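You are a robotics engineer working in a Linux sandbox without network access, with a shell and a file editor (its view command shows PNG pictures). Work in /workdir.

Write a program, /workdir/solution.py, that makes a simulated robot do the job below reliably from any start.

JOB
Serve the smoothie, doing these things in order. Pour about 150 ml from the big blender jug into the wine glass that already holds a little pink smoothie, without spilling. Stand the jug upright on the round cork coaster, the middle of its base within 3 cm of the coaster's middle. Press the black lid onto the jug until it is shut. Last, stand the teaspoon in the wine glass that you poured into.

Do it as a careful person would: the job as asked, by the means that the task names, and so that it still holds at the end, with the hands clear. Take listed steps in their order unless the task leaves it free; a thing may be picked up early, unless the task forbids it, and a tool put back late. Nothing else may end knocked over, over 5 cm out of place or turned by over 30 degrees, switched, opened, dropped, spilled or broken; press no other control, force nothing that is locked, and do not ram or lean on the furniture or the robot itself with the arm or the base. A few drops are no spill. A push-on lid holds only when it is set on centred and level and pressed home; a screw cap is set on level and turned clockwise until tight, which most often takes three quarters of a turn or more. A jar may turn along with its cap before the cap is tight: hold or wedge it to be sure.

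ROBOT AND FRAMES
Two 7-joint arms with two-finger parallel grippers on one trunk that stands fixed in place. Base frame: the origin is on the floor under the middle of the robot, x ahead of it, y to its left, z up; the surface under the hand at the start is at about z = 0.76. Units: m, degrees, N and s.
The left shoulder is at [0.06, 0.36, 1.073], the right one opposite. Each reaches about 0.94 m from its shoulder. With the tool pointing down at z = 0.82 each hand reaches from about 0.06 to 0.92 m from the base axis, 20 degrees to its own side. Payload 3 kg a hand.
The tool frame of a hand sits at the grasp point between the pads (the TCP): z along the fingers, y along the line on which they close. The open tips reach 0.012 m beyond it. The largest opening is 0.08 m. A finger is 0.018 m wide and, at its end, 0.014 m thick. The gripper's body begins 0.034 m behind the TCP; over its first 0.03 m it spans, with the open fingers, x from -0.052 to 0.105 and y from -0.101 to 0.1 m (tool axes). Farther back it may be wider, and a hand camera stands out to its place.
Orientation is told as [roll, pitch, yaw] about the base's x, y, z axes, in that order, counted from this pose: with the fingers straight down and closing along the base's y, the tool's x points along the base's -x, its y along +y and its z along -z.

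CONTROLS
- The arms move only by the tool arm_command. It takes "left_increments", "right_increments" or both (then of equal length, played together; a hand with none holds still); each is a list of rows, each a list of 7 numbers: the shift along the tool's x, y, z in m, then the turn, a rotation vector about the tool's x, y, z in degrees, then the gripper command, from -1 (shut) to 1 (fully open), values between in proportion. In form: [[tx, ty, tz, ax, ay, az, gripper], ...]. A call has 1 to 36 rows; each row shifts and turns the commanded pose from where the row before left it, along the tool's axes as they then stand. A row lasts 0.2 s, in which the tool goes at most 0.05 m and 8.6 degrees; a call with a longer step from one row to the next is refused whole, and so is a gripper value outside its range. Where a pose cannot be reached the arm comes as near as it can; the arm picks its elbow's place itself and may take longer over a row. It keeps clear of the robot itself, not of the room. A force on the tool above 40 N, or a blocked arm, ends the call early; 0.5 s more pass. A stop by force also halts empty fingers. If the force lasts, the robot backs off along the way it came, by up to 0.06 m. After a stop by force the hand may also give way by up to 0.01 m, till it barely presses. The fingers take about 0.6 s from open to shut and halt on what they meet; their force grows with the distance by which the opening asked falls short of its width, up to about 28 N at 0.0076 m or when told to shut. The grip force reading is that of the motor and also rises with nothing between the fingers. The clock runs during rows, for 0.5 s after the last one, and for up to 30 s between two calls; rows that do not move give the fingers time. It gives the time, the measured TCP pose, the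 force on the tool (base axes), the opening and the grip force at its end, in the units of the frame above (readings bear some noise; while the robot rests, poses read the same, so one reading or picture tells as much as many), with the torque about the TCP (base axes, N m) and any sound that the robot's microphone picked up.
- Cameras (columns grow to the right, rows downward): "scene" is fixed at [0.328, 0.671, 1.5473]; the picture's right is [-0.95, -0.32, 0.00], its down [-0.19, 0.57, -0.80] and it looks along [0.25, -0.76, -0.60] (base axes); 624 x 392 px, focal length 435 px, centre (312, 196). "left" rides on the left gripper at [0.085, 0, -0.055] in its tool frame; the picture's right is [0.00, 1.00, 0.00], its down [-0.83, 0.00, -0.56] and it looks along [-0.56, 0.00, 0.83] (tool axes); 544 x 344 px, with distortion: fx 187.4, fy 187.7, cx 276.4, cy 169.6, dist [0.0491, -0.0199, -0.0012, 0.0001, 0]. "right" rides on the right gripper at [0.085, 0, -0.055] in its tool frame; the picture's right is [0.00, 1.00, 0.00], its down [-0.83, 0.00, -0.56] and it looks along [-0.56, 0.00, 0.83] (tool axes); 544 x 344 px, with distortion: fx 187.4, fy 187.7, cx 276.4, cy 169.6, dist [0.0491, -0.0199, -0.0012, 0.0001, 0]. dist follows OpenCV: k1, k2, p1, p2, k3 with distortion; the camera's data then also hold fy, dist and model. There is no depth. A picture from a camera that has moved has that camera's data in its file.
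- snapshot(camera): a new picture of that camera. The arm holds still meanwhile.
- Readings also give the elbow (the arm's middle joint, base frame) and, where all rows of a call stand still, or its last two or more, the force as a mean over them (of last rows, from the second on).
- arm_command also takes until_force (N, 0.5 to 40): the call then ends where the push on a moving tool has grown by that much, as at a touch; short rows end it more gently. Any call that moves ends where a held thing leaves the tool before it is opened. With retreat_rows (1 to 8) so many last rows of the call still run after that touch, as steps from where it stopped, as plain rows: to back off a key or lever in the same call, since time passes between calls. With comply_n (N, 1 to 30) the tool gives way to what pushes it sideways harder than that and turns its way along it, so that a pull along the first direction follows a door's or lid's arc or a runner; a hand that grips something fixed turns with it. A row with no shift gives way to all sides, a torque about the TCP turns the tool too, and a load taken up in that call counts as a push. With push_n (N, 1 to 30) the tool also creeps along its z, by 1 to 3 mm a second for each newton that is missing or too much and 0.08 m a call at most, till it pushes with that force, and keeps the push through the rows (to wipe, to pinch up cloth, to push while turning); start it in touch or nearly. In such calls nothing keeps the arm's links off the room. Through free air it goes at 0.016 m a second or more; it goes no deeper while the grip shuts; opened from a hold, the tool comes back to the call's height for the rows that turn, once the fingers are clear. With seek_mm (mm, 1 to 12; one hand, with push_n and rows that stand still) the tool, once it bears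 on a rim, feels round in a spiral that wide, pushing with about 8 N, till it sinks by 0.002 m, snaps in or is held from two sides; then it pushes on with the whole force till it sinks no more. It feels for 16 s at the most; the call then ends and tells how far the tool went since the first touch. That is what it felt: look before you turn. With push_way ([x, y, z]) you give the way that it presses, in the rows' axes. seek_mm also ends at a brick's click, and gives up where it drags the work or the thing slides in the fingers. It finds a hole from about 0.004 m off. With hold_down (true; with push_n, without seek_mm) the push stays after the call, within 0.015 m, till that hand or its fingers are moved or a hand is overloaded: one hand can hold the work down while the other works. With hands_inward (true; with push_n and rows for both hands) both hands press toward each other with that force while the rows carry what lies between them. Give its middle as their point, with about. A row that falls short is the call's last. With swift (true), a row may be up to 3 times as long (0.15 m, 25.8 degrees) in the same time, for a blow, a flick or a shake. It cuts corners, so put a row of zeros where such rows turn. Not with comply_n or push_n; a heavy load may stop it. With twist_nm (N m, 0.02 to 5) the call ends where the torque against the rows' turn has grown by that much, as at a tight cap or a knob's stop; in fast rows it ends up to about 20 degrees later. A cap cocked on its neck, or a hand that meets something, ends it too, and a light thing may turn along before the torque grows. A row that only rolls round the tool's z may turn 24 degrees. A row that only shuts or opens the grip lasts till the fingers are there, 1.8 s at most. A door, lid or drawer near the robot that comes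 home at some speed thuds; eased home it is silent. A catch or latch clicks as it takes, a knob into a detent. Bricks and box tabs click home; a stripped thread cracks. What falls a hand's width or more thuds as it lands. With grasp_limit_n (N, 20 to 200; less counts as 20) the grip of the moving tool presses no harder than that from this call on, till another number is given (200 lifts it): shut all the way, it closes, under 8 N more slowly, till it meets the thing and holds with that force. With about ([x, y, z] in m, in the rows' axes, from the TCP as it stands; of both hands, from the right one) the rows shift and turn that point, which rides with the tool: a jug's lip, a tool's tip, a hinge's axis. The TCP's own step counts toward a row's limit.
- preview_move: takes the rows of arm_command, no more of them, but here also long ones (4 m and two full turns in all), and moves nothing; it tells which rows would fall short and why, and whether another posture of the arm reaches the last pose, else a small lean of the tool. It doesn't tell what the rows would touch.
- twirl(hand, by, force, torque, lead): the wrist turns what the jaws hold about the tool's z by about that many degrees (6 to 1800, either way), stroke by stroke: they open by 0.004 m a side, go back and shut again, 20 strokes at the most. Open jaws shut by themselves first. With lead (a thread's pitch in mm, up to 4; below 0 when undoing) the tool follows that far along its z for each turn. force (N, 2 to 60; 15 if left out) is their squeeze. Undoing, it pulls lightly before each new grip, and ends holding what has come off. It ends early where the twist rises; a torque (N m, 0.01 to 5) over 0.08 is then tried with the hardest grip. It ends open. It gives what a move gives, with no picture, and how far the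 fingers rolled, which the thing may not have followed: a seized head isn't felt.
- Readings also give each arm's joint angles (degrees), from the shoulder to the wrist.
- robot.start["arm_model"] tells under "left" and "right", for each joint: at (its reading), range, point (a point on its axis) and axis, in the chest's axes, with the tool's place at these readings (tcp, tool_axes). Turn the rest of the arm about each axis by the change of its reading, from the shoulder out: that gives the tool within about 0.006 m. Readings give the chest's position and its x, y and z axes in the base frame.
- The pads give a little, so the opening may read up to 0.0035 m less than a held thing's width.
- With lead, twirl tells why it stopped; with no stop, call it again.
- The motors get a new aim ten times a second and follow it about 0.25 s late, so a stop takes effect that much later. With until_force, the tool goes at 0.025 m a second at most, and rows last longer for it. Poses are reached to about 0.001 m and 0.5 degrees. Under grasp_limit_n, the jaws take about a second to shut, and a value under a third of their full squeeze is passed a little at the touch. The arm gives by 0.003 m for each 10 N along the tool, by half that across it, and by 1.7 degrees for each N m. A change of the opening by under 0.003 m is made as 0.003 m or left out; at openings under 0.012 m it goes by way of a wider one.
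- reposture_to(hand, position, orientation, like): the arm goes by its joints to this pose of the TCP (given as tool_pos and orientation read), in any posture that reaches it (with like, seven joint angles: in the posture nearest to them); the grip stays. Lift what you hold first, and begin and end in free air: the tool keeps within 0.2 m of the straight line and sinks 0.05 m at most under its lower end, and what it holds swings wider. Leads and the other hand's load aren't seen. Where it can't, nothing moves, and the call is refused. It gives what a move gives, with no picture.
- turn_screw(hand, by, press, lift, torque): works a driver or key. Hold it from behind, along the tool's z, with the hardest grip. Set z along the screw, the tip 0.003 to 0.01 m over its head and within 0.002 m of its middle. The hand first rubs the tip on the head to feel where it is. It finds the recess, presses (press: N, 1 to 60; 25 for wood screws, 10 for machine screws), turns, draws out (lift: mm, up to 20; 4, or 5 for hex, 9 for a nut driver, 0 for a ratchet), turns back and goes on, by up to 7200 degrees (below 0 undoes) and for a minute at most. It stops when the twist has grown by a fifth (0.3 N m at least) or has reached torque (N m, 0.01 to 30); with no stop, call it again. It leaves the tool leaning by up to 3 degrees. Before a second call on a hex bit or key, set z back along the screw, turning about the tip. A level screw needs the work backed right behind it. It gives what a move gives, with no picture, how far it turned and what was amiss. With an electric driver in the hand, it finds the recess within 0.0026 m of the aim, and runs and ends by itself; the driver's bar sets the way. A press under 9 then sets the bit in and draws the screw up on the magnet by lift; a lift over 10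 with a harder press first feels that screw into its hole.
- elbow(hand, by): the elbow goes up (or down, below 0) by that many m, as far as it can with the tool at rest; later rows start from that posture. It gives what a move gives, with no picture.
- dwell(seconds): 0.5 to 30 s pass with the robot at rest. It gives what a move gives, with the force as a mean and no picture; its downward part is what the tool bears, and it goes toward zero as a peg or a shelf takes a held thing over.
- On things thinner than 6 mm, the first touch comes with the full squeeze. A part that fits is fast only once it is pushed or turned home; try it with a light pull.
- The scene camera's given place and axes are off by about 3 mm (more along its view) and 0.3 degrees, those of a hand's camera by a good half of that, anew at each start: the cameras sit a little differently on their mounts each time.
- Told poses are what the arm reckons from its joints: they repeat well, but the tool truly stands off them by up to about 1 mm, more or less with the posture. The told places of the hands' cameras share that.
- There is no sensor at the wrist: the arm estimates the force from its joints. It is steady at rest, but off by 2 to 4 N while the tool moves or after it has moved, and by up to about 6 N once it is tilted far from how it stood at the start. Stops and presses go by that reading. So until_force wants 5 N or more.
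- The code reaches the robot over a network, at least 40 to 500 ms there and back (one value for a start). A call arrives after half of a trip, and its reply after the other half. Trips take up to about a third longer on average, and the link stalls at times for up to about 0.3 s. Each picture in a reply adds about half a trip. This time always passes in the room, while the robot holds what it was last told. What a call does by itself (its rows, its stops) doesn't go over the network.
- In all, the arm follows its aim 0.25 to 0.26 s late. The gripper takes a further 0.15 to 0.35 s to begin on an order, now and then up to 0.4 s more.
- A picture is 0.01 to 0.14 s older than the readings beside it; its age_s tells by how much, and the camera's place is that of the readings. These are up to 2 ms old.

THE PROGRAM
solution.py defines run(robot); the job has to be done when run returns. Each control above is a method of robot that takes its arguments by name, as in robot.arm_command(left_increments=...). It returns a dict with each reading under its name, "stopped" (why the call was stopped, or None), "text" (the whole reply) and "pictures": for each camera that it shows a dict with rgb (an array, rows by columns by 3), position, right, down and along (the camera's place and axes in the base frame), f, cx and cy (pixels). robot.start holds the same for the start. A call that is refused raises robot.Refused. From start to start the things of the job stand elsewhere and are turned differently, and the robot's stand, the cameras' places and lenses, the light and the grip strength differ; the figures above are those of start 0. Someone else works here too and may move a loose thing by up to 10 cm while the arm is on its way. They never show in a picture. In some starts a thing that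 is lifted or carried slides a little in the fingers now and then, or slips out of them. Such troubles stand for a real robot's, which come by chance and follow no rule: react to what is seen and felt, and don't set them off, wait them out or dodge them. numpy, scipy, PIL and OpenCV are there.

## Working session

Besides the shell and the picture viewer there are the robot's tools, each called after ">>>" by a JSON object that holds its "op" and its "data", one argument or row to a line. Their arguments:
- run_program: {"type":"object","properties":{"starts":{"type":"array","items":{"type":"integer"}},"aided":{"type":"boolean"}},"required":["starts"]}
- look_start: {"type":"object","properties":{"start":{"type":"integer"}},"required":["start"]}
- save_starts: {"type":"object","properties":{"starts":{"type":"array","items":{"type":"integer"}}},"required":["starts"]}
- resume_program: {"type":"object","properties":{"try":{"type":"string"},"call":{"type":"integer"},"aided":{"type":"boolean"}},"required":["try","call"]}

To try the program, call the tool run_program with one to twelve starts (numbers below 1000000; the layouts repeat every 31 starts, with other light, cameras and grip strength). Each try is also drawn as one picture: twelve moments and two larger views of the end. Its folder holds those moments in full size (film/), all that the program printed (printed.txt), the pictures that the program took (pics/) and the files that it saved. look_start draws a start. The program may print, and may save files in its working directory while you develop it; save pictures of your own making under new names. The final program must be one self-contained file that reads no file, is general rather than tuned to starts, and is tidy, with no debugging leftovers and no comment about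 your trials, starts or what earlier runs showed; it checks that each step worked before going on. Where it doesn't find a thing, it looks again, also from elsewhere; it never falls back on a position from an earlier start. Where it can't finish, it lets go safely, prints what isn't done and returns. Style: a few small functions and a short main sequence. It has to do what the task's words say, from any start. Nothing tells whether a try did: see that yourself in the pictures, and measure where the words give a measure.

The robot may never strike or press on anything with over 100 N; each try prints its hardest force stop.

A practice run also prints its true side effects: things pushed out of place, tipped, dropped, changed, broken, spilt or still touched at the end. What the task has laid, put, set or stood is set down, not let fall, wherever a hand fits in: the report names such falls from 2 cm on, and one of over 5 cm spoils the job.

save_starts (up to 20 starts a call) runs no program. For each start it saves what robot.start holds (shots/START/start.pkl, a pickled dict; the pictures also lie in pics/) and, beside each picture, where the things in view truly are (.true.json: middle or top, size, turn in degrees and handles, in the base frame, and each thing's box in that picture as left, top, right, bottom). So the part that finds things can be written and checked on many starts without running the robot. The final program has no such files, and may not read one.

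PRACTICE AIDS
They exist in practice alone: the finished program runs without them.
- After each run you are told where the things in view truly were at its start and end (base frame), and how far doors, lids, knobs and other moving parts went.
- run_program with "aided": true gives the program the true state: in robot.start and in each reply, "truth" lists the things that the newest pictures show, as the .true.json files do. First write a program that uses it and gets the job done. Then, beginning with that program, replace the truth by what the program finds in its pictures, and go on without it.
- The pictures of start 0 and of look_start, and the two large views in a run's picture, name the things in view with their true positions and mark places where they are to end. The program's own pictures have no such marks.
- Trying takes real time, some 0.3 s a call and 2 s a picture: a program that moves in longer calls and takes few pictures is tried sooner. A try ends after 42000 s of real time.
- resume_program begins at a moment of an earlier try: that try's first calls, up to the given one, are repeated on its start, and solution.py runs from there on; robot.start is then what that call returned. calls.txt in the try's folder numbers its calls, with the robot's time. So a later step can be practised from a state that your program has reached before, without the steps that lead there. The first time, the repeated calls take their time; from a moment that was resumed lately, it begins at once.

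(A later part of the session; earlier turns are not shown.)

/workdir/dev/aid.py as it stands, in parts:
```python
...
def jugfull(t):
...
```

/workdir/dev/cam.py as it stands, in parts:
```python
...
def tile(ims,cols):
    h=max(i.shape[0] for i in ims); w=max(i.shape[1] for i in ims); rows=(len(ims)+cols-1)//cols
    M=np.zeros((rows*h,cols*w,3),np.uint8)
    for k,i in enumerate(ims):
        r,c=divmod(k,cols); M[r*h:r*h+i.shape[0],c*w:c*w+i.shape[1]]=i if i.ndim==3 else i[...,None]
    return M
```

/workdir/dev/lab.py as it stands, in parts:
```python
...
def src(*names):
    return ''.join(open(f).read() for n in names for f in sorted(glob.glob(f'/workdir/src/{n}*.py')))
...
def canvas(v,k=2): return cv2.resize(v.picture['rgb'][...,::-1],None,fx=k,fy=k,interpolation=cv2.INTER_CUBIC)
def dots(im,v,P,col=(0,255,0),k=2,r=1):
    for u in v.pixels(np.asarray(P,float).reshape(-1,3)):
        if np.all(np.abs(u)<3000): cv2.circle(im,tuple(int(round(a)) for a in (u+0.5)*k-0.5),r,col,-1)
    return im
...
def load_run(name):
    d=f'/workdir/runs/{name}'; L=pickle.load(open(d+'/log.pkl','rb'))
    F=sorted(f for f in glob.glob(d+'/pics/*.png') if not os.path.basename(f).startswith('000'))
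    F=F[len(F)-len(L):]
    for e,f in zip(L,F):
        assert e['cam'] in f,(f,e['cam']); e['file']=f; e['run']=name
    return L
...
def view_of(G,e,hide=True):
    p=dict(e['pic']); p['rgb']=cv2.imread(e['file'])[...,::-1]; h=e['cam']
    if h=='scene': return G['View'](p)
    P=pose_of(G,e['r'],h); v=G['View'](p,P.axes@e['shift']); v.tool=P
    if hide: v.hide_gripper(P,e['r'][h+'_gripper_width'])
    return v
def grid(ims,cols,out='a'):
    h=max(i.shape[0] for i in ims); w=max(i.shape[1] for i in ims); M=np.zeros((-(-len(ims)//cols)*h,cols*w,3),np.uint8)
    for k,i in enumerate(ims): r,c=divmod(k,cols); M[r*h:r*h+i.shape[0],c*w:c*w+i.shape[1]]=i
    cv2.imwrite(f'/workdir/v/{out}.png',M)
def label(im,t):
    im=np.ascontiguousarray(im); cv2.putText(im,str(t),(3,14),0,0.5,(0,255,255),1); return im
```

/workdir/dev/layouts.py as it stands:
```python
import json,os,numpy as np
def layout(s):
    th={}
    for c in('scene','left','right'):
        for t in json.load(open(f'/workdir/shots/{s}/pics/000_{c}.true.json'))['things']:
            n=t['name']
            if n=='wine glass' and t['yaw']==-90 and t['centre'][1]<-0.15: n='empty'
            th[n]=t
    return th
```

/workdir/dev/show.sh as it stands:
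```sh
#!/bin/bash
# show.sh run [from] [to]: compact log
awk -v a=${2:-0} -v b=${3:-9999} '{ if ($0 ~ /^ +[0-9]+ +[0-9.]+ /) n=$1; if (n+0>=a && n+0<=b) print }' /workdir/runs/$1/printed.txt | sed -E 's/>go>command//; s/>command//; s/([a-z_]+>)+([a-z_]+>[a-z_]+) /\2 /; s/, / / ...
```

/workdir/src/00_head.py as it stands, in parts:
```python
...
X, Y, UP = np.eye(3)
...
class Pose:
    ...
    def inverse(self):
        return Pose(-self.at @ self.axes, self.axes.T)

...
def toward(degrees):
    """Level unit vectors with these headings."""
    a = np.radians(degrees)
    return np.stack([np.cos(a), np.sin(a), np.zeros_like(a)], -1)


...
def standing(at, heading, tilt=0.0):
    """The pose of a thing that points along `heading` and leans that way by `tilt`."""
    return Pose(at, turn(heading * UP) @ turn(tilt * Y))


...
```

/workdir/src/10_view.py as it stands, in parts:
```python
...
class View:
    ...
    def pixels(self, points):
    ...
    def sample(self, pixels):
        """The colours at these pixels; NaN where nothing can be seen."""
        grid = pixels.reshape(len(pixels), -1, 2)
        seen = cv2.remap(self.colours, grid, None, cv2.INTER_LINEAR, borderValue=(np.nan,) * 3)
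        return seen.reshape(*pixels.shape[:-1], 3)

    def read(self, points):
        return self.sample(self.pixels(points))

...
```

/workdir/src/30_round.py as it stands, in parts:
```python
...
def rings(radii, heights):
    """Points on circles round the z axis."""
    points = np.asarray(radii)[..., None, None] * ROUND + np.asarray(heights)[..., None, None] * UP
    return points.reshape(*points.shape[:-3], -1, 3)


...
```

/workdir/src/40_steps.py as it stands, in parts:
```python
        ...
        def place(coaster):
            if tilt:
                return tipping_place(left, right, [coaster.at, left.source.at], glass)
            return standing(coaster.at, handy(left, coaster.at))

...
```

>>> {"op": "resume_program", "data": {
  "try": "027_start8",
  "call": 221,
  "aided": true
}}

```text
start 8: the program ran to its end; ended at 424 s after 119 calls; force stops 0; side effects: none; picture: runs/029_start8/film.png
truly, at the start (base frame, m): blender jug middle [0.591, -0.114, 0.873], turned 90.0 degrees; wine glass middle [0.681, 0.086, 0.86], turned 106.0 degrees; coaster middle [0.476, 0.061, 0.763], turned 4.0 degrees; teaspoon middle [0.44, -0.14, 0.767], turned 54.0 degrees; wine glass middle [0.725, -0.295, 0.86], turned -90.0 degrees
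truly, at the end (base frame, m): blender jug middle [0.446, 0.079, 0.879], turned -33.0 degrees; wine glass middle [0.681, 0.086, 0.86], turned 106.0 degrees; coaster middle [0.477, 0.061, 0.763], turned 4.0 degrees; teaspoon middle [0.48, -0.206, 0.767], turned 42.0 degrees
  95 385.5 stand_spoon>jaws>command l 1 p [0.5286, 0.0482, 1.191] q [52, -7, -28, 115, 39, 66, 89] F [0.7, -0.2, 1.1] w 0.0 17.7  
   96 387.2 stand_spoon>jaws>command r 1 p [0.5199, -0.0003, 1.1507] q [70, -11, -35, 129, 54, 35, -86] F [-0.8, 1.4, 2.9] w 0.0477 0.0  
   97 388.3 stand_spoon>go>command r 2 p [0.5093, -0.0609, 1.2025] q [62, -22, -33, 132, 41, 41, -77] F [-2.8, 1.6, 2.4] w 0.0477 0.0  
   98 389.6 stand_spoon>jaws>command r 1 p [0.5095, -0.0614, 1.2025] q [62, -22, -33, 132, 41, 41, -78] F [-3.1, 1.8, 2.0] w 0.0796 0.2  
  101 391.8 stand_spoon>go>command l 5 p [0.528, 0.1981, 1.2513] q [45, -16, -36, 112, 31, 81, 86] F [0.8, -0.1, -0.5] w 0.0 17.5  
  102 393.3 stand_spoon>come r 0 p [0.4279, -0.0622, 1.1805] q [44, -30, -12, 142, 42, 45, -78] F [-0.5, 1.9, 3.2] w 0.0796 0.0  
  103 394.6 stand_spoon>come>go>command r 3 p [0.4277, -0.0631, 1.0899] q [48, -24, -15, 149, 53, 36, -91] F [-1.8, 1.8, 2.6] w 0.0796 0.1  
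  105 401.9 stand_spoon>come l 0 p [0.4, 0.1723, 1.2499] q [39, -37, -7, 130, -5, 77, -175] F [1.3, -0.6, -0.2] w 0.0 18.2  
  106 403.0 stand_spoon>come>go>command l 2 p [0.3998, 0.1726, 1.1858] q [39, -38, -8, 140, -6, 68, -175] F [1.2, 0.0, -0.9] w 0.0 17.4  
  107 404.7 stand_spoon>go>command l 5 p [0.4263, 0.1575, 1.1057] q [40, -30, -10, 146, -7, 54, -175] F [0.9, -0.6, 0.7] w 0.0 16.6  
  110 407.7 stand_spoon>go>command l 9 p [0.4264, 0.1567, 1.0069] q [40, -22, -12, 155, -7, 37, -175] F [1.2, 0.2, 0.9] w 0.0 17.2  
  111 410.0 stand_spoon>feel>command l 8 p [0.4272, 0.1575, 0.9706] q [40, -18, -13, 157, -7, 30, -175] F [1.8, -1.2, 0.6] w 0.0 17.9  
spoon tip height [ 0.0008 -0.0003  0.0845]
  112 411.5 stand_spoon>let_go>jaws>command l 1 p [0.4273, 0.1575, 0.9706] q [40, -18, -12, 157, -7, 30, -175] F [1.9, -1.2, 0.6] w 0.0485 0.0  
  113 413.1 stand_spoon>go>command l 5 p [0.4142, 0.1646, 1.0504] q [39, -29, -10, 154, -7, 46, -175] F [2.6, 0.1, -0.5] w 0.0485 0.1  
  116 415.2 stand_spoon>park>come>rise>go>command l 4 p [0.4142, 0.1645, 1.1789] q [40, -35, -9, 138, -6, 66, -175] F [1.1, -0.8, -1.8] w 0.0485 0.1  
  117 419.2 stand_spoon>park>come l 0 p [0.3999, 0.48, 1.2203] q [-18, -36, -2, 131, -1, 85, -38] F [2.3, -0.5, 0.9] w 0.0485 0.1  
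  118 421.3 stand_spoon>park>come>rise>go>command r 3 p [0.4273, -0.0618, 1.1795] q [44, -30, -12, 142, 42, 45, -78] F [0.1, 0.8, 1.9] w 0.0796 0.0  
  119 423.9 stand_spoon>park>come r 0 p [0.4001, -0.48, 1.2197] q [-18, -36, -1, 131, 0, 85, -39] F [0.4, 0.0, 1.4] w 0.0796 0.0
```

```bash
cd /workdir && grep -v ">" runs/029_start8/printed.txt | cut -c1-170; dev/show.sh 029_start8 0 14;  dev/show.sh 029_start8 56 96
```

```text
shift left [0. 0. 0.]
shift right [0. 0. 0.]
jug [0.469  0.0621 0.7665] -32.99999999999999
    3 255.4 come r 0 p [0.4276, -0.174, 1.1802] q [3, -37, 9, 143, 42, 66, -84] F [-1.9, 1.4, 2.6] w 0.0798 0.0  
lid [0.5272 0.2543 0.76  ]
touch [0, 0, 0] [-0.0003 -0.0004  0.2474] [-0.1  1.3  0.5]
touch [0.003, 0, 0] [ 0.0029 -0.0003  0.2451] [0.2 0.3 0.3]
touch [-0.003, 0, 0] [-0.0027 -0.0002  0.2472] [ 0.7 -0.5  1.1]
touch [0, 0.003, 0] [-0.0003  0.0028  0.2467] [ 2.1 -1.2 -0.7]
touch [0, -0.003, 0] [-0.0005 -0.0025  0.2465] [0.9 0.9 0.2]
touch [0.006, 0, 0] [ 0.0052 -0.      0.2561] [ 2.  -0.8  0.5]
touch [-0.006, 0, 0] [-0.0048 -0.0005  0.244 ] [ 0.9 -0.4  0.1]
touch [0, 0.006, 0] [0.     0.0063 0.2582] [ 1.6 -1.3 -1.6]
touch [0, -0.006, 0] [-0.0003 -0.0059  0.2582] [2.  0.7 0.2]
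touch [0.01, 0, 0] [0.0108 0.0001 0.2583] [1.4 0.7 0.1]
touch [0, -0.01, 0] [-0.0003 -0.0106  0.2581] [ 1.9 -0.1 -0.1]
   56 325.0 command l 15 p [0.4701, 0.0686, 1.0232] q [16, -4, 20, 130, 0, 54, 36] F [0.1, 0.8, 28.4] w 0.0382 22.1  
pressed [0, 0.007, 0] [0.0011 0.0065 0.2567] [ 0.1  0.8 28.4] None
jug now [0.47   0.0611 0.7665]
   62 333.4 command l 15 p [0.47, 0.0665, 1.0232] q [16, -4, 20, 130, 0, 54, 36] F [-0.6, 0.9, 29.4] w 0.0382 21.5  
pressed [0, 0.005, 0] [0.001  0.0044 0.2567] [-0.6  0.9 29.4] None
jug now [0.471  0.0611 0.7665]
   68 342.5 command l 15 p [0.4703, 0.0618, 1.0109] q [16, -3, 20, 132, 1, 51, 35] F [0.5, -2.1, 29.2] w 0.0382 21.3  HEARD snap
pressed [0, 0.003, 0] [ 0.0013 -0.0003  0.2444] [ 0.5 -2.1 29.2] snap
jug now [0.472  0.0621 0.7665]
spoon tip height [ 0.0008 -0.0003  0.0845]
shift left [0. 0. 0.]
shift right [0. 0. 0.]
jug [0.469  0.0621 0.7665] -32.99999999999999
    2 250.6 come>rise r 3 p [0.3849 0.1109 1.1803] q [47 2 8 101 0 78 84] F [-0.7 1.2 1.4] w 0.0798 0.1  
    3 255.4 come r 0 p [0.4276 -0.174 1.1802] q [3 -37 9 143 42 66 -84] F [-1.9 1.4 2.6] w 0.0798 0.0  
    4 256.7 come r 3 p [0.426 -0.1747 1.0999] q [6 -34 10 152 47 55 -91] F [-1.3 2.5 2.8] w 0.0798 0.1  
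    5 258.7 take_lid>jaws l 1 p [0.4001 0.4794 1.2205] q [-18 -36 -1 130 0 85 -39] F [1.8 0.0 -0.8] w 0.08 0.1  
    7 261.3 close_in>come l 0 p [0.5306 0.2538 1.1799] q [7 -14 5 118 1 76 12] F [1.2 0.9 -0.9] w 0.08 0.0  
    8 263.8 close_in>come l 8 p [0.5312 0.2535 0.8898] q [7 7 6 141 -1 32 13] F [1.6 1.3 0.3] w 0.08 0.1  
   10 265.7 take_lid l 3 p [0.5277 0.2546 0.8305] q [7 15 5 141 -4 24 16] F [0.9 0.1 0.1] w 0.08 0.1  
   11 268.0 take_lid>feel l 8 p [0.5267 0.2546 0.7955] q [8 21 4 141 -5 19 17] F [2.3 -0.7 -0.5] w 0.08 0.0  
   12 269.5 take_lid>jaws l 1 p [0.5267 0.2546 0.7955] q [8 21 4 141 -5 19 16] F [2.3 -0.5 -0.7] w 0.0393 22.0  
   13 271.8 take_lid>rise l 8 p [0.5271 0.2546 1.1001] q [6 -13 6 129 1 64 12] F [0.1 -1.2 -2.3] w 0.0393 21.5  
lid [0.5272 0.2543 0.76  ]
   56 325.0 command l 15 p [0.4701 0.0686 1.0232] q [16 -4 20 130 0 54 36] F [0.1 0.8 28.4] w 0.0382 22.1  
pressed [0 0.007 0] [0.0011 0.0065 0.2567] [ 0.1  0.8 28.4] None
jug now [0.47   0.0611 0.7665]
   58 326.1 go l 1 p [0.4688 0.0698 1.0247] q [15 -5 20 131 2 53 34] F [2.1 0.1 1.1] w 0.0382 22.2  
   59 327.1 go l 1 p [0.4703 0.0688 1.0375] q [16 -5 20 129 0 57 35] F [2.2 -0.6 0.0] w 0.0382 21.6  
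   60 327.9 go l 1 p [0.4696 0.0665 1.0404] q [16 -6 20 130 2 56 34] F [1.8 -0.9 -1.5] w 0.0382 21.7  
   61 329.7 feel l 8 p [0.4686 0.0676 1.0247] q [16 -5 20 131 2 53 34] F [1.4 1.1 0.1] w 0.0382 22.0 STOP 5 (left hand): the force on the tool changed by as much 
   62 333.4 command l 15 p [0.47 0.0665 1.0232] q [16 -4 20 130 0 54 36] F [-0.6 0.9 29.4] w 0.0382 21.5  
pressed [0 0.005 0] [0.001  0.0044 0.2567] [-0.6  0.9 29.4] None
jug now [0.471  0.0611 0.7665]
   64 334.5 go l 1 p [0.4689 0.068 1.0246] q [16 -5 20 132 2 53 34] F [2.0 -0.5 2.0] w 0.0382 22.0  
   65 335.4 go l 1 p [0.4701 0.0671 1.0372] q [16 -5 20 129 0 56 36] F [1.6 -0.1 -1.5] w 0.0382 22.3  
   66 336.2 go l 1 p [0.4692 0.0639 1.041] q [16 -6 20 129 3 56 34] F [1.1 -0.7 -0.9] w 0.0382 21.9  
   67 338.9 feel l 9 p [0.4695 0.0634 1.0123] q [16 -4 20 132 2 51 35] F [1.8 -0.9 1.3] w 0.0382 21.9 STOP 9 (left hand): the force on the tool changed by as much 
   68 342.5 command l 15 p [0.4703 0.0618 1.0109] q [16 -3 20 132 1 51 35] F [0.5 -2.1 29.2] w 0.0382 21.3  HEARD snap
pressed [0 0.003 0] [ 0.0013 -0.0003  0.2444] [ 0.5 -2.1 29.2] snap
jug now [0.472  0.0621 0.7665]
   70 344.9 let_go>jaws l 1 p [0.4701 0.0619 1.0111] q [16 -3 20 132 1 51 35] F [3.0 -0.7 -0.8] w 0.08 0.0  
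   71 346.2 rise l 3 p [0.4688 0.0647 1.0858] q [16 -9 19 126 3 62 33] F [1.6 -1.6 -2.1] w 0.08 0.0  
   72 347.1 rise l 1 p [0.4708 0.0614 1.0992] q [16 -9 20 124 3 64 34] F [1.1 -0.5 -0.5] w 0.08 0.0  
   75 348.9 come>rise l 3 p [0.4712 0.0611 1.1802] q [16 -11 19 114 3 76 33] F [1.0 -0.8 -1.3] w 0.08 0.1  
   76 351.7 park>come l 0 p [0.3998 0.4797 1.2202] q [-18 -36 -1 131 0 85 -39] F [1.6 -0.3 -0.5] w 0.08 0.1  
   78 353.9 come>rise r 3 p [0.4264 -0.1747 1.1796] q [5 -37 8 143 41 65 -83] F [-1.1 0.6 1.7] w 0.0798 0.1  
   79 355.8 park>come r 0 p [0.3999 -0.4793 1.2194] q [-19 -36 -1 131 0 85 -39] F [-0.1 0.1 2.5] w 0.0798 0.2  
   81 360.7 close_in>come r 0 p [0.44 -0.1394 1.1801] q [35 -22 -4 126 -2 76 -198] F [0.9 0.3 1.2] w 0.0798 0.2  
   82 363.3 close_in>come r 9 p [0.4389 -0.14 0.8595] q [35 6 -5 149 2 25 -201] F [0.8 -0.5 1.7] w 0.0798 0.1  
   84 364.8 stand_spoon>jaws r 1 p [0.4389 -0.1401 0.8595] q [35 6 -5 149 2 25 -201] F [0.2 -0.3 1.5] w 0.0355 0.1  
   85 366.7 stand_spoon r 6 p [0.4428 -0.1362 0.774] q [27 21 3 146 -5 13 -196] F [1.0 0.7 1.5] w 0.0355 0.0  
   86 368.2 stand_spoon>jaws r 1 p [0.4424 -0.1364 0.7733] q [27 21 3 146 -5 13 -196] F [1.4 0.8 1.3] w 0.0 17.1  
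   87 371.1 come>rise r 11 p [0.4425 -0.1368 1.1809] q [24 -21 5 125 2 76 -201] F [1.3 1.0 1.1] w 0.0 16.9  
   88 375.0 stand_spoon>come r 0 p [0.5198 0.0004 1.1794] q [69 -13 -34 127 49 37 -80] F [-1.6 2.1 1.9] w 0.0 17.5  
   89 376.6 stand_spoon>come r 1 p [0.5199 -0.0003 1.1508] q [70 -11 -35 129 54 35 -86] F [-2.9 2.6 2.6] w 0.0 17.3  
   91 378.3 stand_spoon>jaws l 1 p [0.4 0.4799 1.22] q [-18 -36 -1 131 0 85 -39] F [0.3 -0.2 1.0] w 0.0401 0.0  
   92 382.3 stand_spoon>come l 0 p [0.5351 0.0862 1.2373] q [51 -10 -30 110 36 73 91] F [0.7 1.1 -0.8] w 0.0401 0.1  
   94 384.0 stand_spoon l 4 p [0.5282 0.0482 1.191] q [52 -7 -28 115 39 66 89] F [0.8 -0.9 0.8] w 0.0401 0.2  
   95 385.5 stand_spoon>jaws l 1 p [0.5286 0.0482 1.191] q [52 -7 -28 115 39 66 89] F [0.7 -0.2 1.1] w 0.0 17.7  
   96 387.2 stand_spoon>jaws r 1 p [0.5199 -0.0003 1.1507] q [70 -11 -35 129 54 35 -86] F [-0.8 1.4 2.9] w 0.0477 0.0  
```

View /workdir/runs/029_start8/film.png

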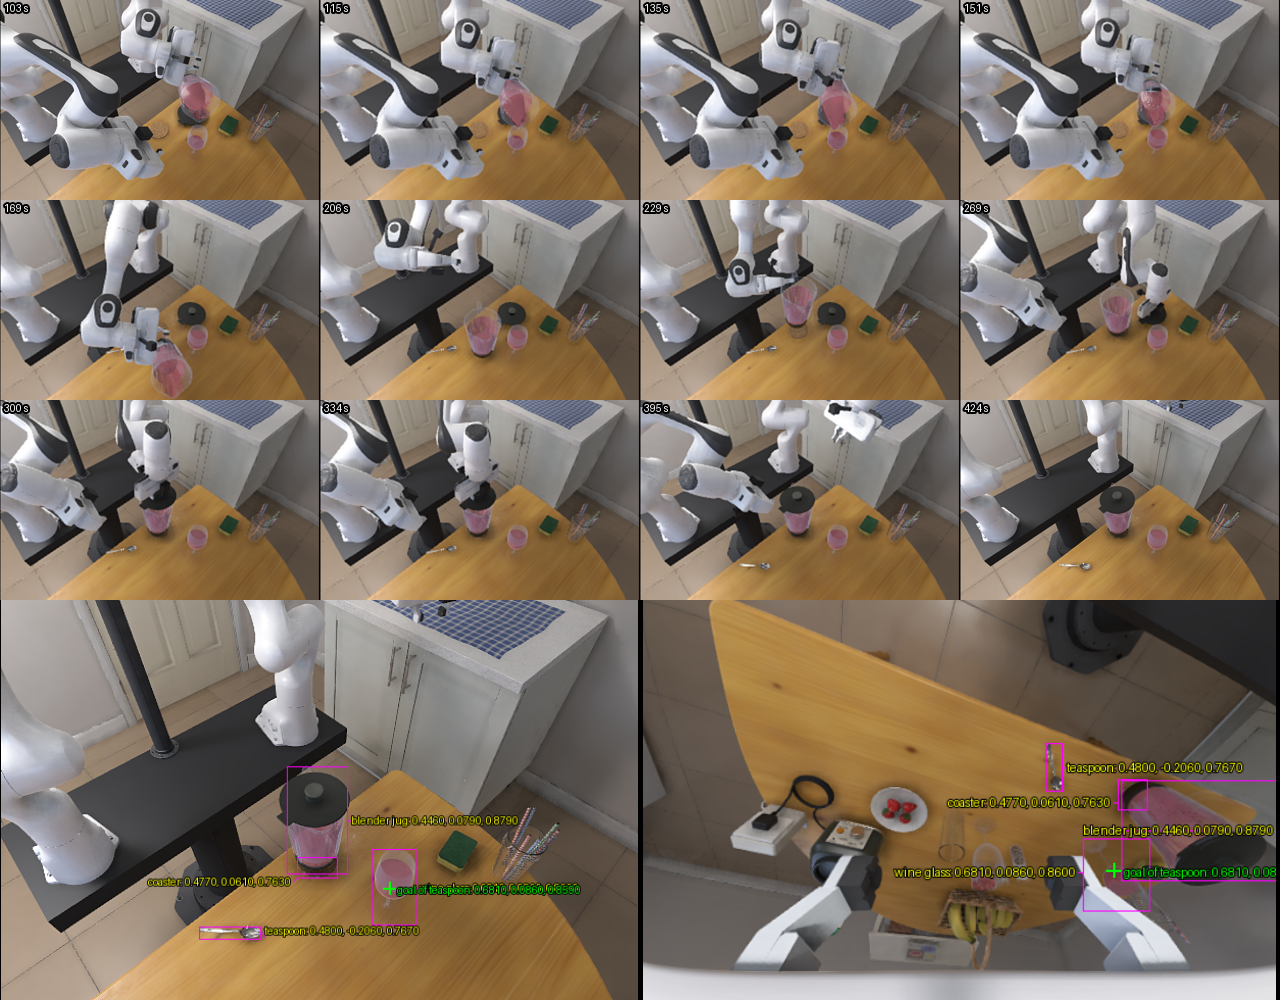

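```bash
cd /workdir && python3 - <<'E'
import sys; sys.path.insert(0,'dev')
from lab import *
ims=[]
L=load_run('027_start8')
for e in L:
    if e['n'] in (1,8,11,19,25,26,35,36,45,46,53,54): ims.append(label(cv2.imread(e['file']),'%d %s'%(e['n'],e['where'][-30:])))
grid(ims,3)
print([(e['n'],e['cam'][0],e['where'][-25:]) for e in L if e['n']>157])
E
```

```text
[(158, 'r', 'pour>pour_up_to'), (163, 'r', 'stand_jug>locate'), (164, 'r', 'stand_jug>close_in>locate'), (166, 'r', 'stand_jug>close_in>locate'), (168, 'l', 'jug>set_down>see_held_jug'), (169, 'r', 'jug>set_down>see_held_jug'), (171, 'l', 'jug>set_down>see_held_jug'), (172, 'r', 'jug>set_down>see_held_jug'), (184, 'r', 'spect_jug>close_in>locate'), (191, 'l', 'pick_up_upright>grasp_jug'), (192, 'r', 'pick_up_upright>grasp_jug'), (197, 'l', 'k_up_upright>see_held_jug'), (198, 'r', 'k_up_upright>see_held_jug'), (201, 'l', 'k_up_upright>see_held_jug'), (202, 'r', 'k_up_upright>see_held_jug'), (203, 'r', 'stand_jug>close_in>locate'), (205, 'r', 'stand_jug>close_in>locate'), (208, 'l', 'jug>set_down>see_held_jug'), (209, 'r', 'jug>set_down>see_held_jug'), (211, 'l', 'jug>set_down>see_held_jug'), (212, 'r', 'jug>set_down>see_held_jug'), (221, 'r', 'spect_jug>close_in>locate'), (226, 'l', '>take_lid>close_in>locate'), (228, 'l', '>take_lid>close_in>locate'), (230, 'l', '>take_lid>close_in>locate'), (232, 'l', '>take_lid>close_in>locate'), (234, 'l', '>take_lid>close_in>locate')]
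```

View /workdir/v/a.png

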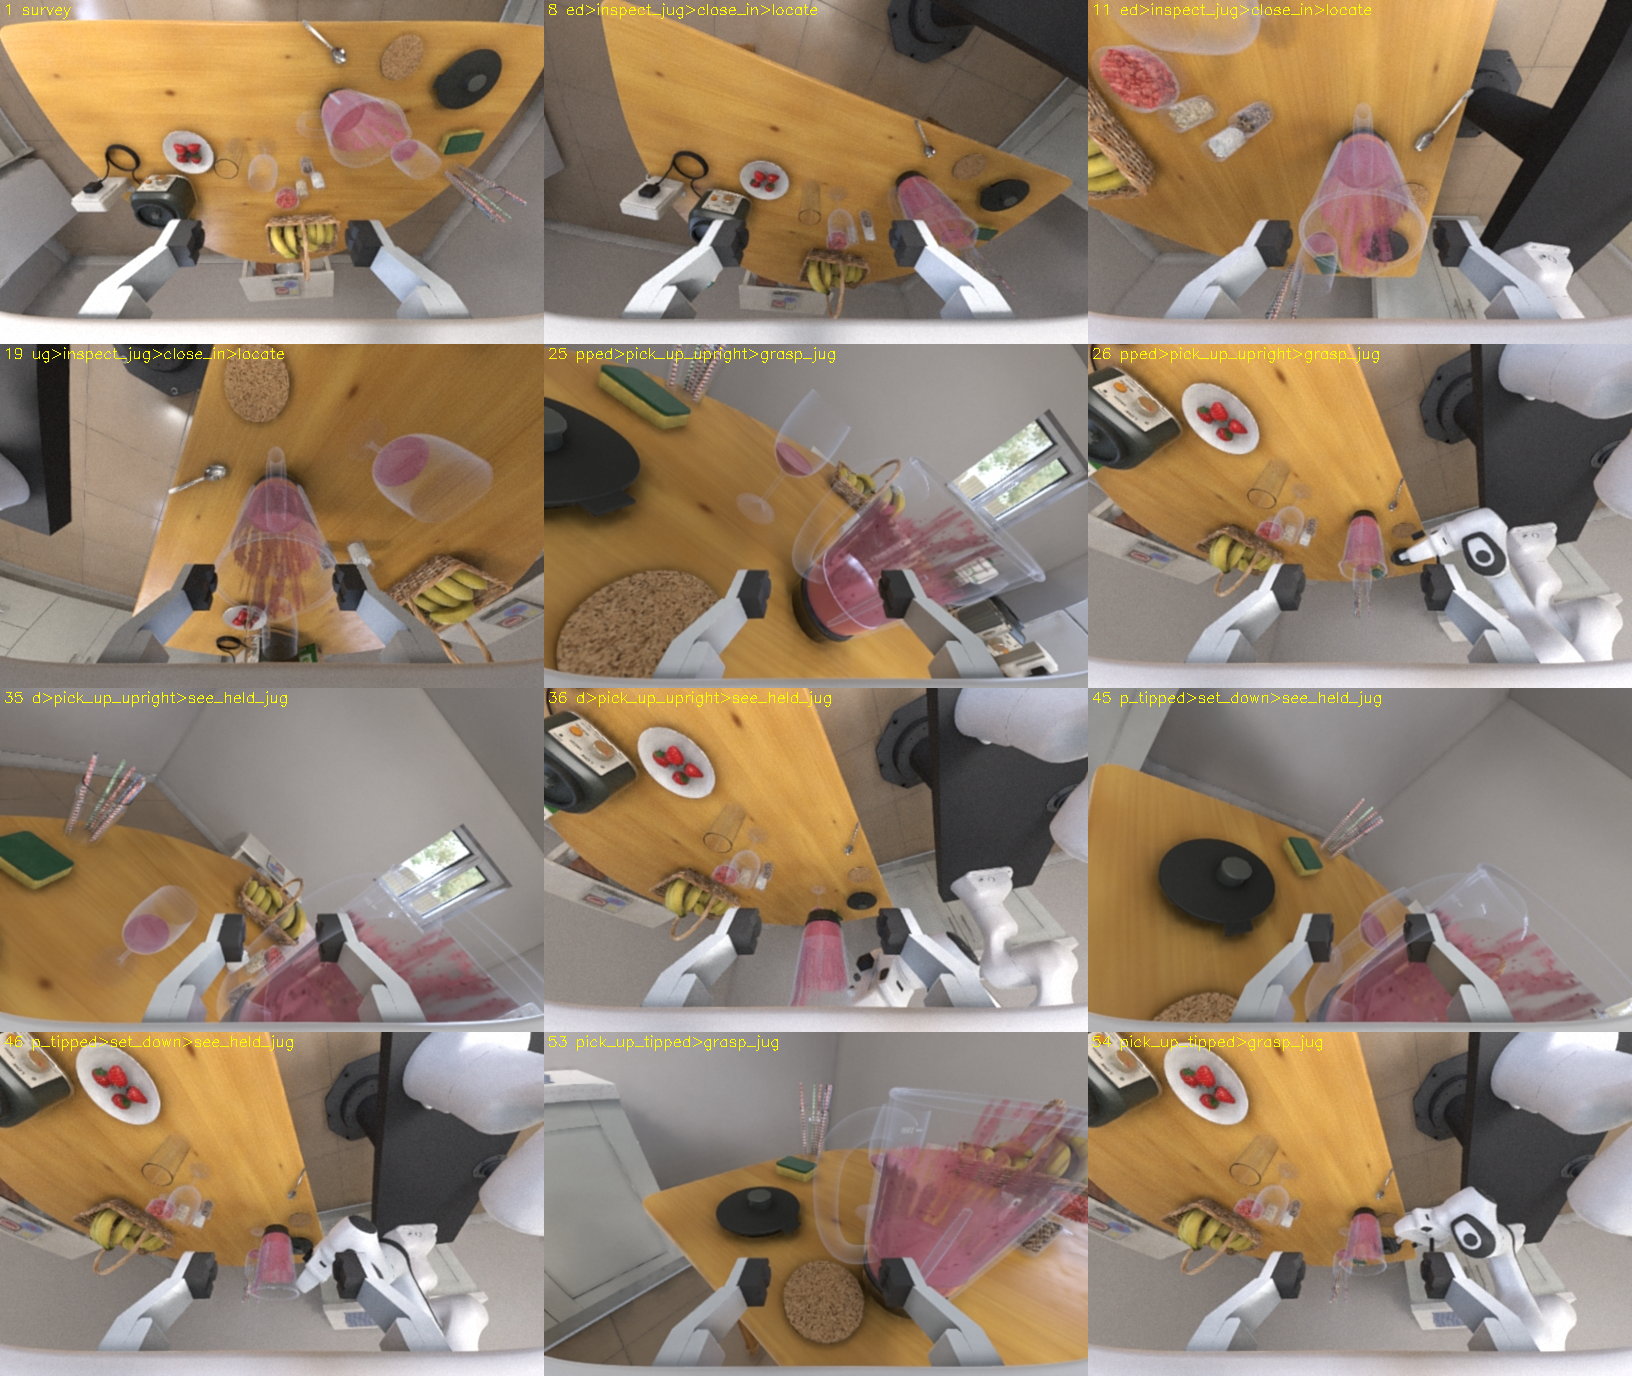

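```bash
cd /workdir && cat > dev/jugdata.py <<'E'
from lab import *
G={}; exec(src('00','10','20','30')+open('/workdir/dev/aid.py').read(),G); globals().update({k:v for k,v in G.items() if not k.startswith('__')})
def jug_truth(e):
    for t in e['pic']['truth'] or []:
        if t['name']=='blender jug':
            if t.get('tilt',0)<1: return standing(np.array(t['centre'])+0.031*toward(t['yaw'])-0.1125*UP,t['yaw'])
            return jugfull(t)
def entries(runs):
    out=[]
    for r in runs:
        try: out+=load_run(r)
        except Exception as x: print(r,repr(x))
    return out
E
cat > dev/j1.py <<'E'
from jugdata import *
def outline(centres, radii, eye):
    t=np.gradient(centres,axis=0); ds=np.linalg.norm(t,axis=1); t=t/ds[:,None]
    a=-np.gradient(radii)/ds; w=eye-centres; along=(w*t).sum(1); u=w-along[:,None]*t; rho=np.linalg.norm(u,axis=1); u=u/rho[:,None]
    b=(radii-a*along)/rho; c=np.sqrt(np.maximum(0,1-a*a-b*b))
    n=np.concatenate([a[:,None]*t+b[:,None]*u+s*c[:,None]*np.cross(t,u) for s in(1,-1)])
    ok=np.tile(c>0.2,2)
    return (np.tile(centres,(2,1))+np.tile(radii,2)[:,None]*n)[ok],n[ok]
from scipy.interpolate import CubicSpline
H=np.array([(65,200),(87,200),(105,194),(117,180),(120,160),(118,135),(113,110),(102,88),(85,72),(55,65)])/1000
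Hs=CubicSpline(np.arange(10),H)(np.linspace(0,9,40)); HC=np.c_[-Hs[:,0],0*Hs[:,0],Hs[:,1]]
hs=np.linspace(0.04,0.22,19); W=(hs[:,None]*UP,np.interp(hs,[0.04,0.07,0.2,0.225],[0.052,0.056,0.068,0.070]))
if __name__=='__main__':
  L=entries(['027_start8']); ims=[]
  for e in L:
    if e['n'] in eval(sys.argv[1]):
        v=view_of(G,e); J=jug_truth(e) or jug_truth([x for x in L if abs(x['n']-e['n'])==1][0]); k=3; im=canvas(v,k); eye=J.inverse().place(v.eye[None])[0]
        P=[outline(HC,np.full(40,0.01),eye)[0],outline(*W,eye)[0],rings([0.07],[0.225]),rings([0.05],[0.0])[::2],rings([0.053],[0.035])[::2]]
        for p,c in zip(P,[(0,255,0),(255,0,0),(0,0,255),(255,255,0),(0,255,255)]): dots(im,v,J.place(p),c,k,1)
        px=v.pixels(J.place(np.concatenate(P)))*k; lo=np.clip(px.min(0)-40,0,None).astype(int); hi=(px.max(0)+40).astype(int)
        c=im[lo[1]:hi[1],lo[0]:hi[0]]; s=min(800/c.shape[1],650/c.shape[0]); ims.append(label(cv2.resize(c,None,fx=s,fy=s),e['n']))
  grid(ims,2)
E
cd dev && python3 j1.py "(11,19,25,53)"
```

```text
(no output)
```

View /workdir/v/a.png

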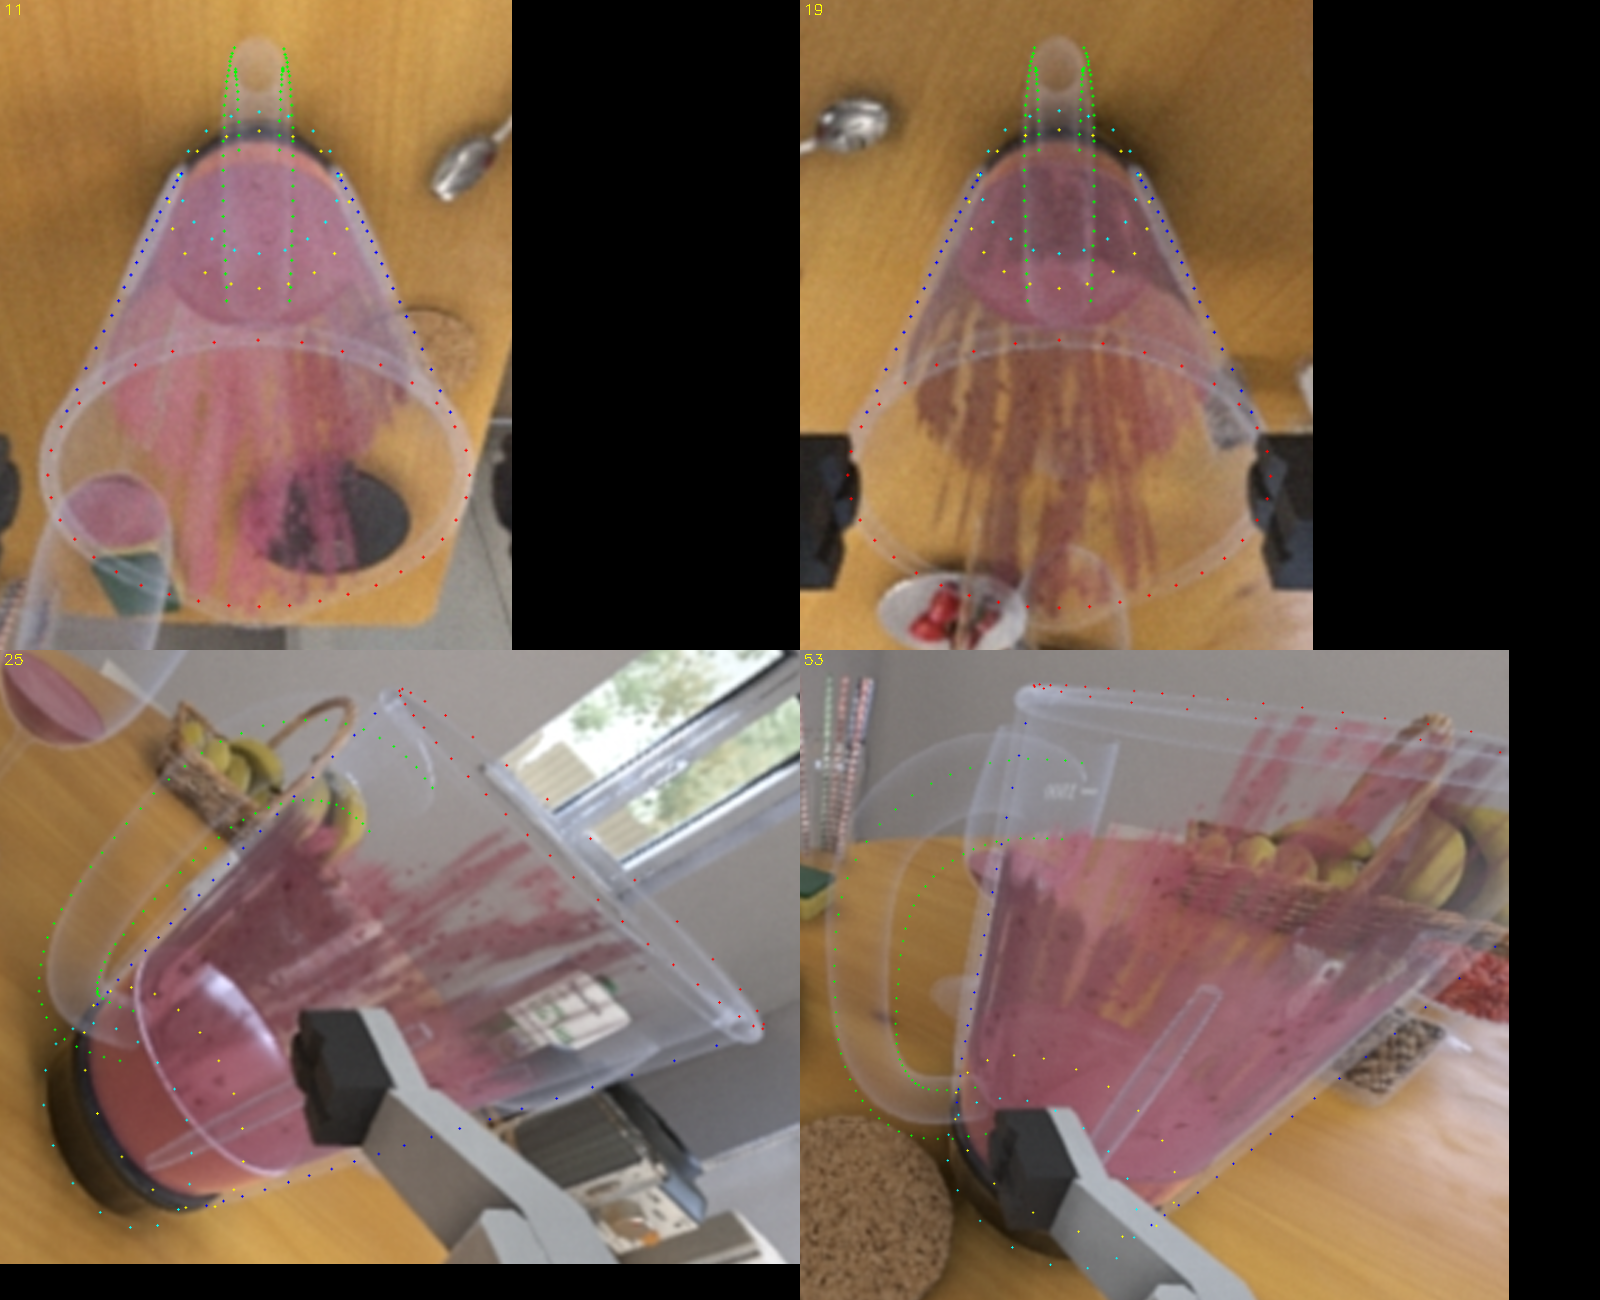

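```bash
cd /workdir && ls runs/0{19,20,21,22,23,24,25,26}*/log.pkl | tr '\n' ' '; cat > dev/j2.py <<'E'
from j1 import *
import pickle
L=entries(['027_start8','027_start21','023_start3','023_start8','025_start8','026_start8','026_start21','024_start8'])
D=[]
for i,e in enumerate(L):
    J=jug_truth(e)
    if J is None or e['cam']=='scene': continue
    v=view_of(G,e); eye=J.inverse().place(v.eye[None])[0]
    D.append((e,J,v,eye))
print(len(D))
from collections import Counter
print(Counter((d[0]['cam'],'>'.join(d[0]['where'].split('>')[-2:])) for d in D))
offs=np.linspace(-0.012,0.012,49)
def prof(v,J,p,n):
    pts=J.place((p[:,None]+offs[:,None]*n[:,None]).reshape(-1,3)).reshape(len(p),-1,3)
    b=np.log(cv2.GaussianBlur(v.picture['rgb'][...,2].astype(np.float32),(0,0),0.7)+20)
    px=v.pixels(pts); c=v.sample(px); lb=cv2.remap(b,px,None,cv2.INTER_LINEAR)+0*c[...,0]
    return np.concatenate([c,lb[...,None]],-1)
def tube(centres,radii,eye):
    t=np.gradient(centres,axis=0); ds=np.linalg.norm(t,axis=1); t=t/ds[:,None]
    a=-np.gradient(radii)/ds; w=eye-centres; along=(w*t).sum(1); u=w-along[:,None]*t; rho=np.linalg.norm(u,axis=1); u=u/rho[:,None]
    b=(radii-a*along)/rho; c=np.sqrt(1-a*a-b*b)
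    return [(centres+radii[:,None]*n,n) for n in [a[:,None]*t+b[:,None]*u+s*c[:,None]*np.cross(t,u) for s in(1,-1)]]
if __name__=='__main__':
  np.seterr(all='ignore')
  rows=[]
  for sel,name in [(lambda e,J,eye:e['cam']=='left' and J.tilt<1 and np.linalg.norm(eye)<0.4,'left standing'),(lambda e,J,eye:e['cam']=='left' and 1<J.tilt<20,'left jam'),(lambda e,J,eye:e['cam']=='left' and J.tilt>40,'left pinch'),(lambda e,J,eye:e['cam']=='right' and 'inspect' in e['where'] and np.linalg.norm(eye)<0.45,'right above'),(lambda e,J,eye:e['cam']=='right' and 'pour' in e['where'] and np.linalg.norm(eye)<0.45,'right pour')]:
    S=[d for d in D if sel(d[0],d[1],d[3])]; print(name,len(S)); ims=[]
    hs=np.linspace(0.0,0.235,48); W=(hs[:,None]*UP,np.interp(hs,[0.04,0.07,0.2,0.225],[0.052,0.056,0.068,0.070]))
    for C in [(HC,np.full(40,0.01)),W]:
      for side in (0,1):
        A=[]
        for e,J,v,eye in S:
            p,n=tube(*C,eye)[side]; P=prof(v,J,np.nan_to_num(p),np.nan_to_num(n))
            A.append(np.tanh((P[:,:-2]-P[:,2:])/[0.01,0.01,0.03,0.03]))
        M=np.nan_to_num(np.array(A)).mean(0)
        col=[]
        for ch in (0,1,3):
            m=cv2.resize(M[...,ch].T,None,fx=8,fy=2,interpolation=cv2.INTER_NEAREST); im=cv2.applyColorMap(np.clip(128+m*127,0,255).astype(np.uint8),cv2.COLORMAP_JET); im[47]=255; col.append(im)
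        ims.append(label(np.vstack(col),name))
    rows+=ims
  grid(rows,4)
E
cd dev && python3 j2.py
```

```text
runs/019_start0/log.pkl runs/020_start0/log.pkl runs/021_start0/log.pkl runs/023_start3/log.pkl runs/023_start8/log.pkl runs/024_start8/log.pkl runs/025_start8/log.pkl runs/026_start21/log.pkl runs/026_start8/log.pkl 295
Counter({('right', 'pour>pour_up_to'): 51, ('left', 'pour>pour_up_to'): 49, ('right', 'close_in>locate'): 28, ('right', 'tip_to>see_held_jug'): 21, ('left', 'tip_to>see_held_jug'): 21, ('left', 'set_down>see_held_jug'): 12, ('right', 'set_down>see_held_jug'): 12, ('left', 'close_in>locate'): 10, ('right', 'see_held_jug'): 9, ('left', 'see_held_jug'): 9, ('left', 'pick_up_upright>see_held_jug'): 8, ('right', 'pick_up_upright>see_held_jug'): 8, ('left', 'survey'): 6, ('right', 'survey'): 4, ('left', 'pick_up_upright>grasp_jug'): 4, ('right', 'pick_up_upright>grasp_jug'): 4, ('left', 'pour>see_held_jug'): 4, ('right', 'pour>see_held_jug'): 4, ('right', 'peek'): 4, ('right', 'land'): 3, ('right', 'pick_up_tipped>locate'): 2, ('left', 'pick_up_tipped>grasp_jug'): 2, ('right', 'pick_up_tipped>grasp_jug'): 2, ('right', 'pour'): 2, ('right', 'stand_jug>locate'): 2, ('left', 'locate'): 2, ('right', 'take_jug'): 2, ('left', 'take_jug'): 2, ('right', 'take_jug>see_held_jug'): 2, ('left', 'take_jug>see_held_jug'): 2, ('right', ''): 2, ('right', 'land>peek'): 1, ('left', ''): 1})
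left standing 13
left jam 24
left pinch 70
right above 8
right pour 0ls: cannot access 'runs/022*/log.pkl': No such file or directory
/workdir/dev/j2.py:36: RuntimeWarning: Mean of empty slice.
  M=np.nan_to_num(np.array(A)).mean(0)
Traceback (most recent call last):
  File "/workdir/dev/j2.py", line 39, in <module>
    m=cv2.resize(M[...,ch].T,None,fx=8,fy=2,interpolation=cv2.INTER_NEAREST); im=cv2.applyColorMap(np.clip(128+m*127,0,255).astype(np.uint8),cv2.COLORMAP_JET); im[47]=255; col.append(im)
                 ~^^^^^^^^
IndexError: invalid index to scalar variable.
```

View /workdir/v/a.png

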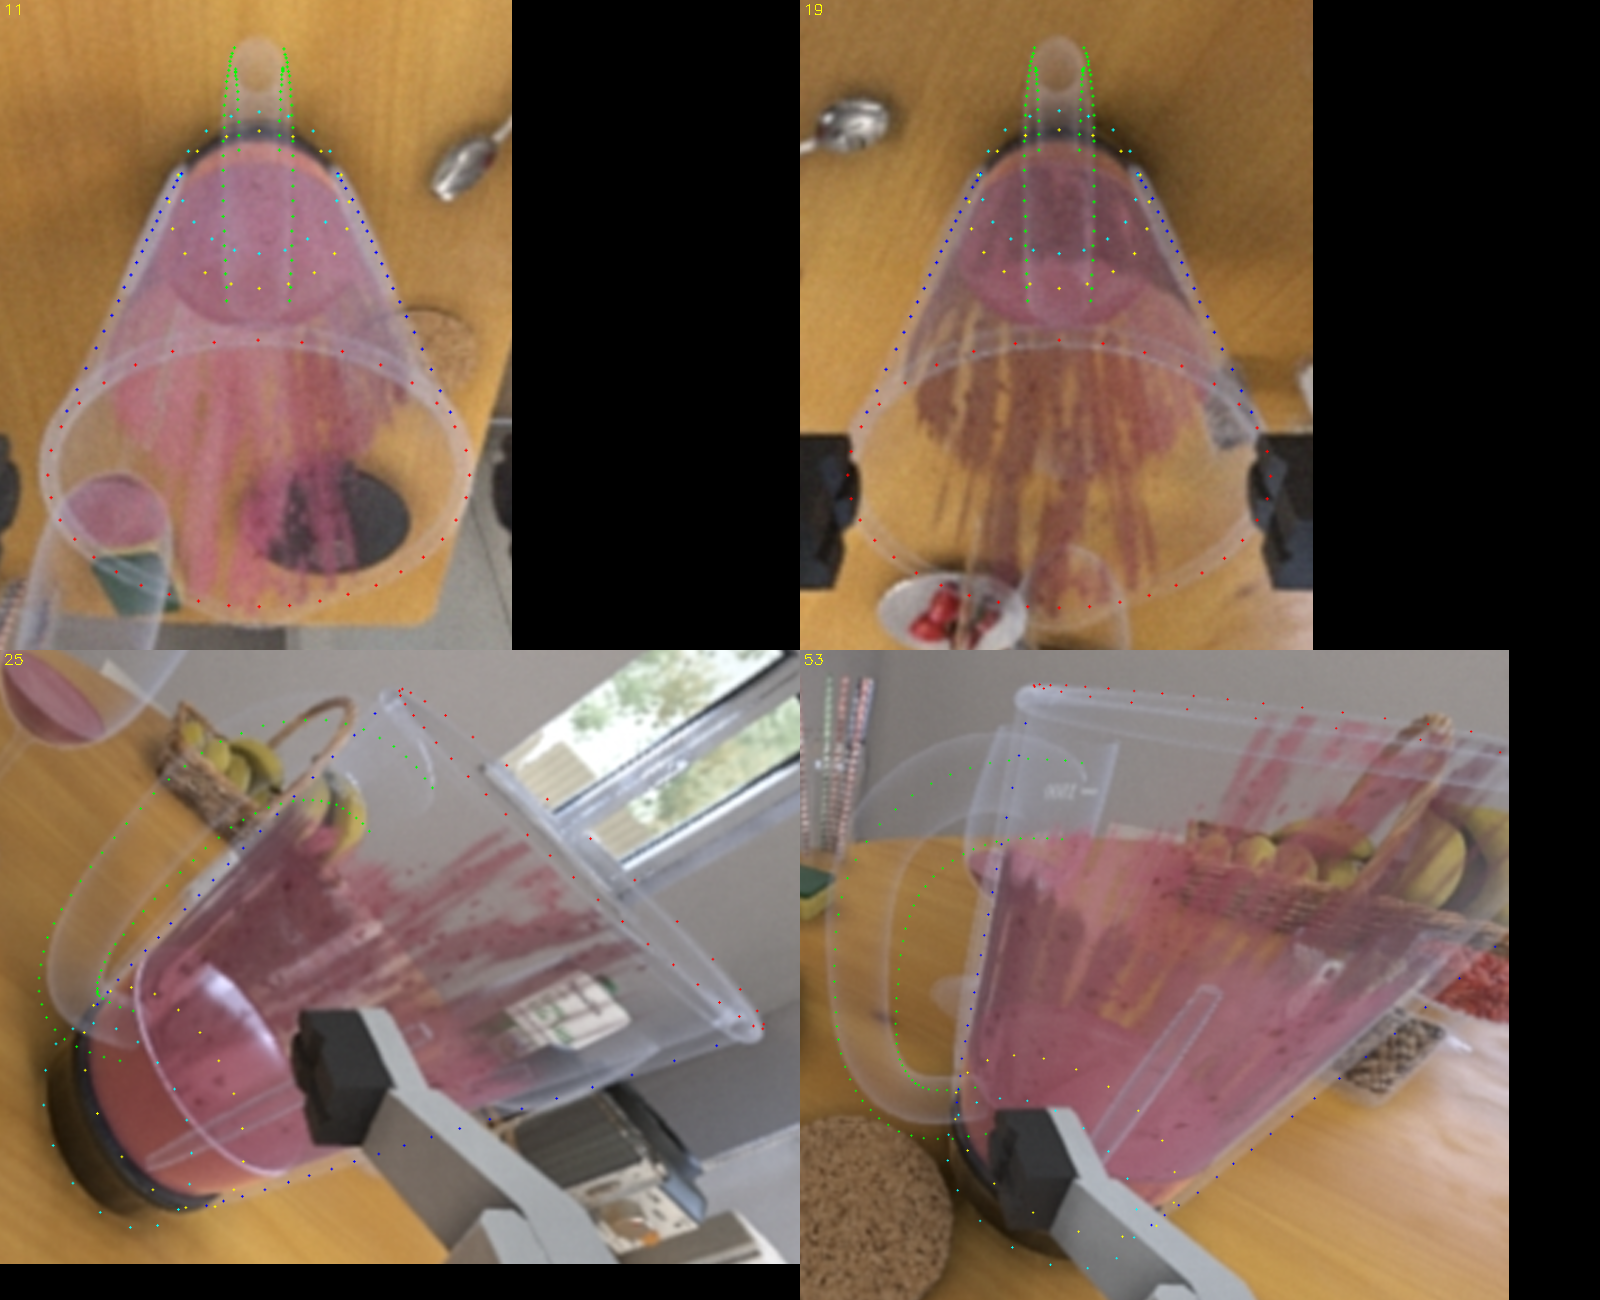

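```bash
cd /workdir/dev && sed -i "s/'pour' in e\['where'\] and np.linalg.norm(eye)<0.45/'pour_up' in e['where']/; /^print(Counter/d" j2.py && python3 j2.py
```

```text
295
left standing 13
left jam 24
left pinch 70
right above 8
right pour 51
```

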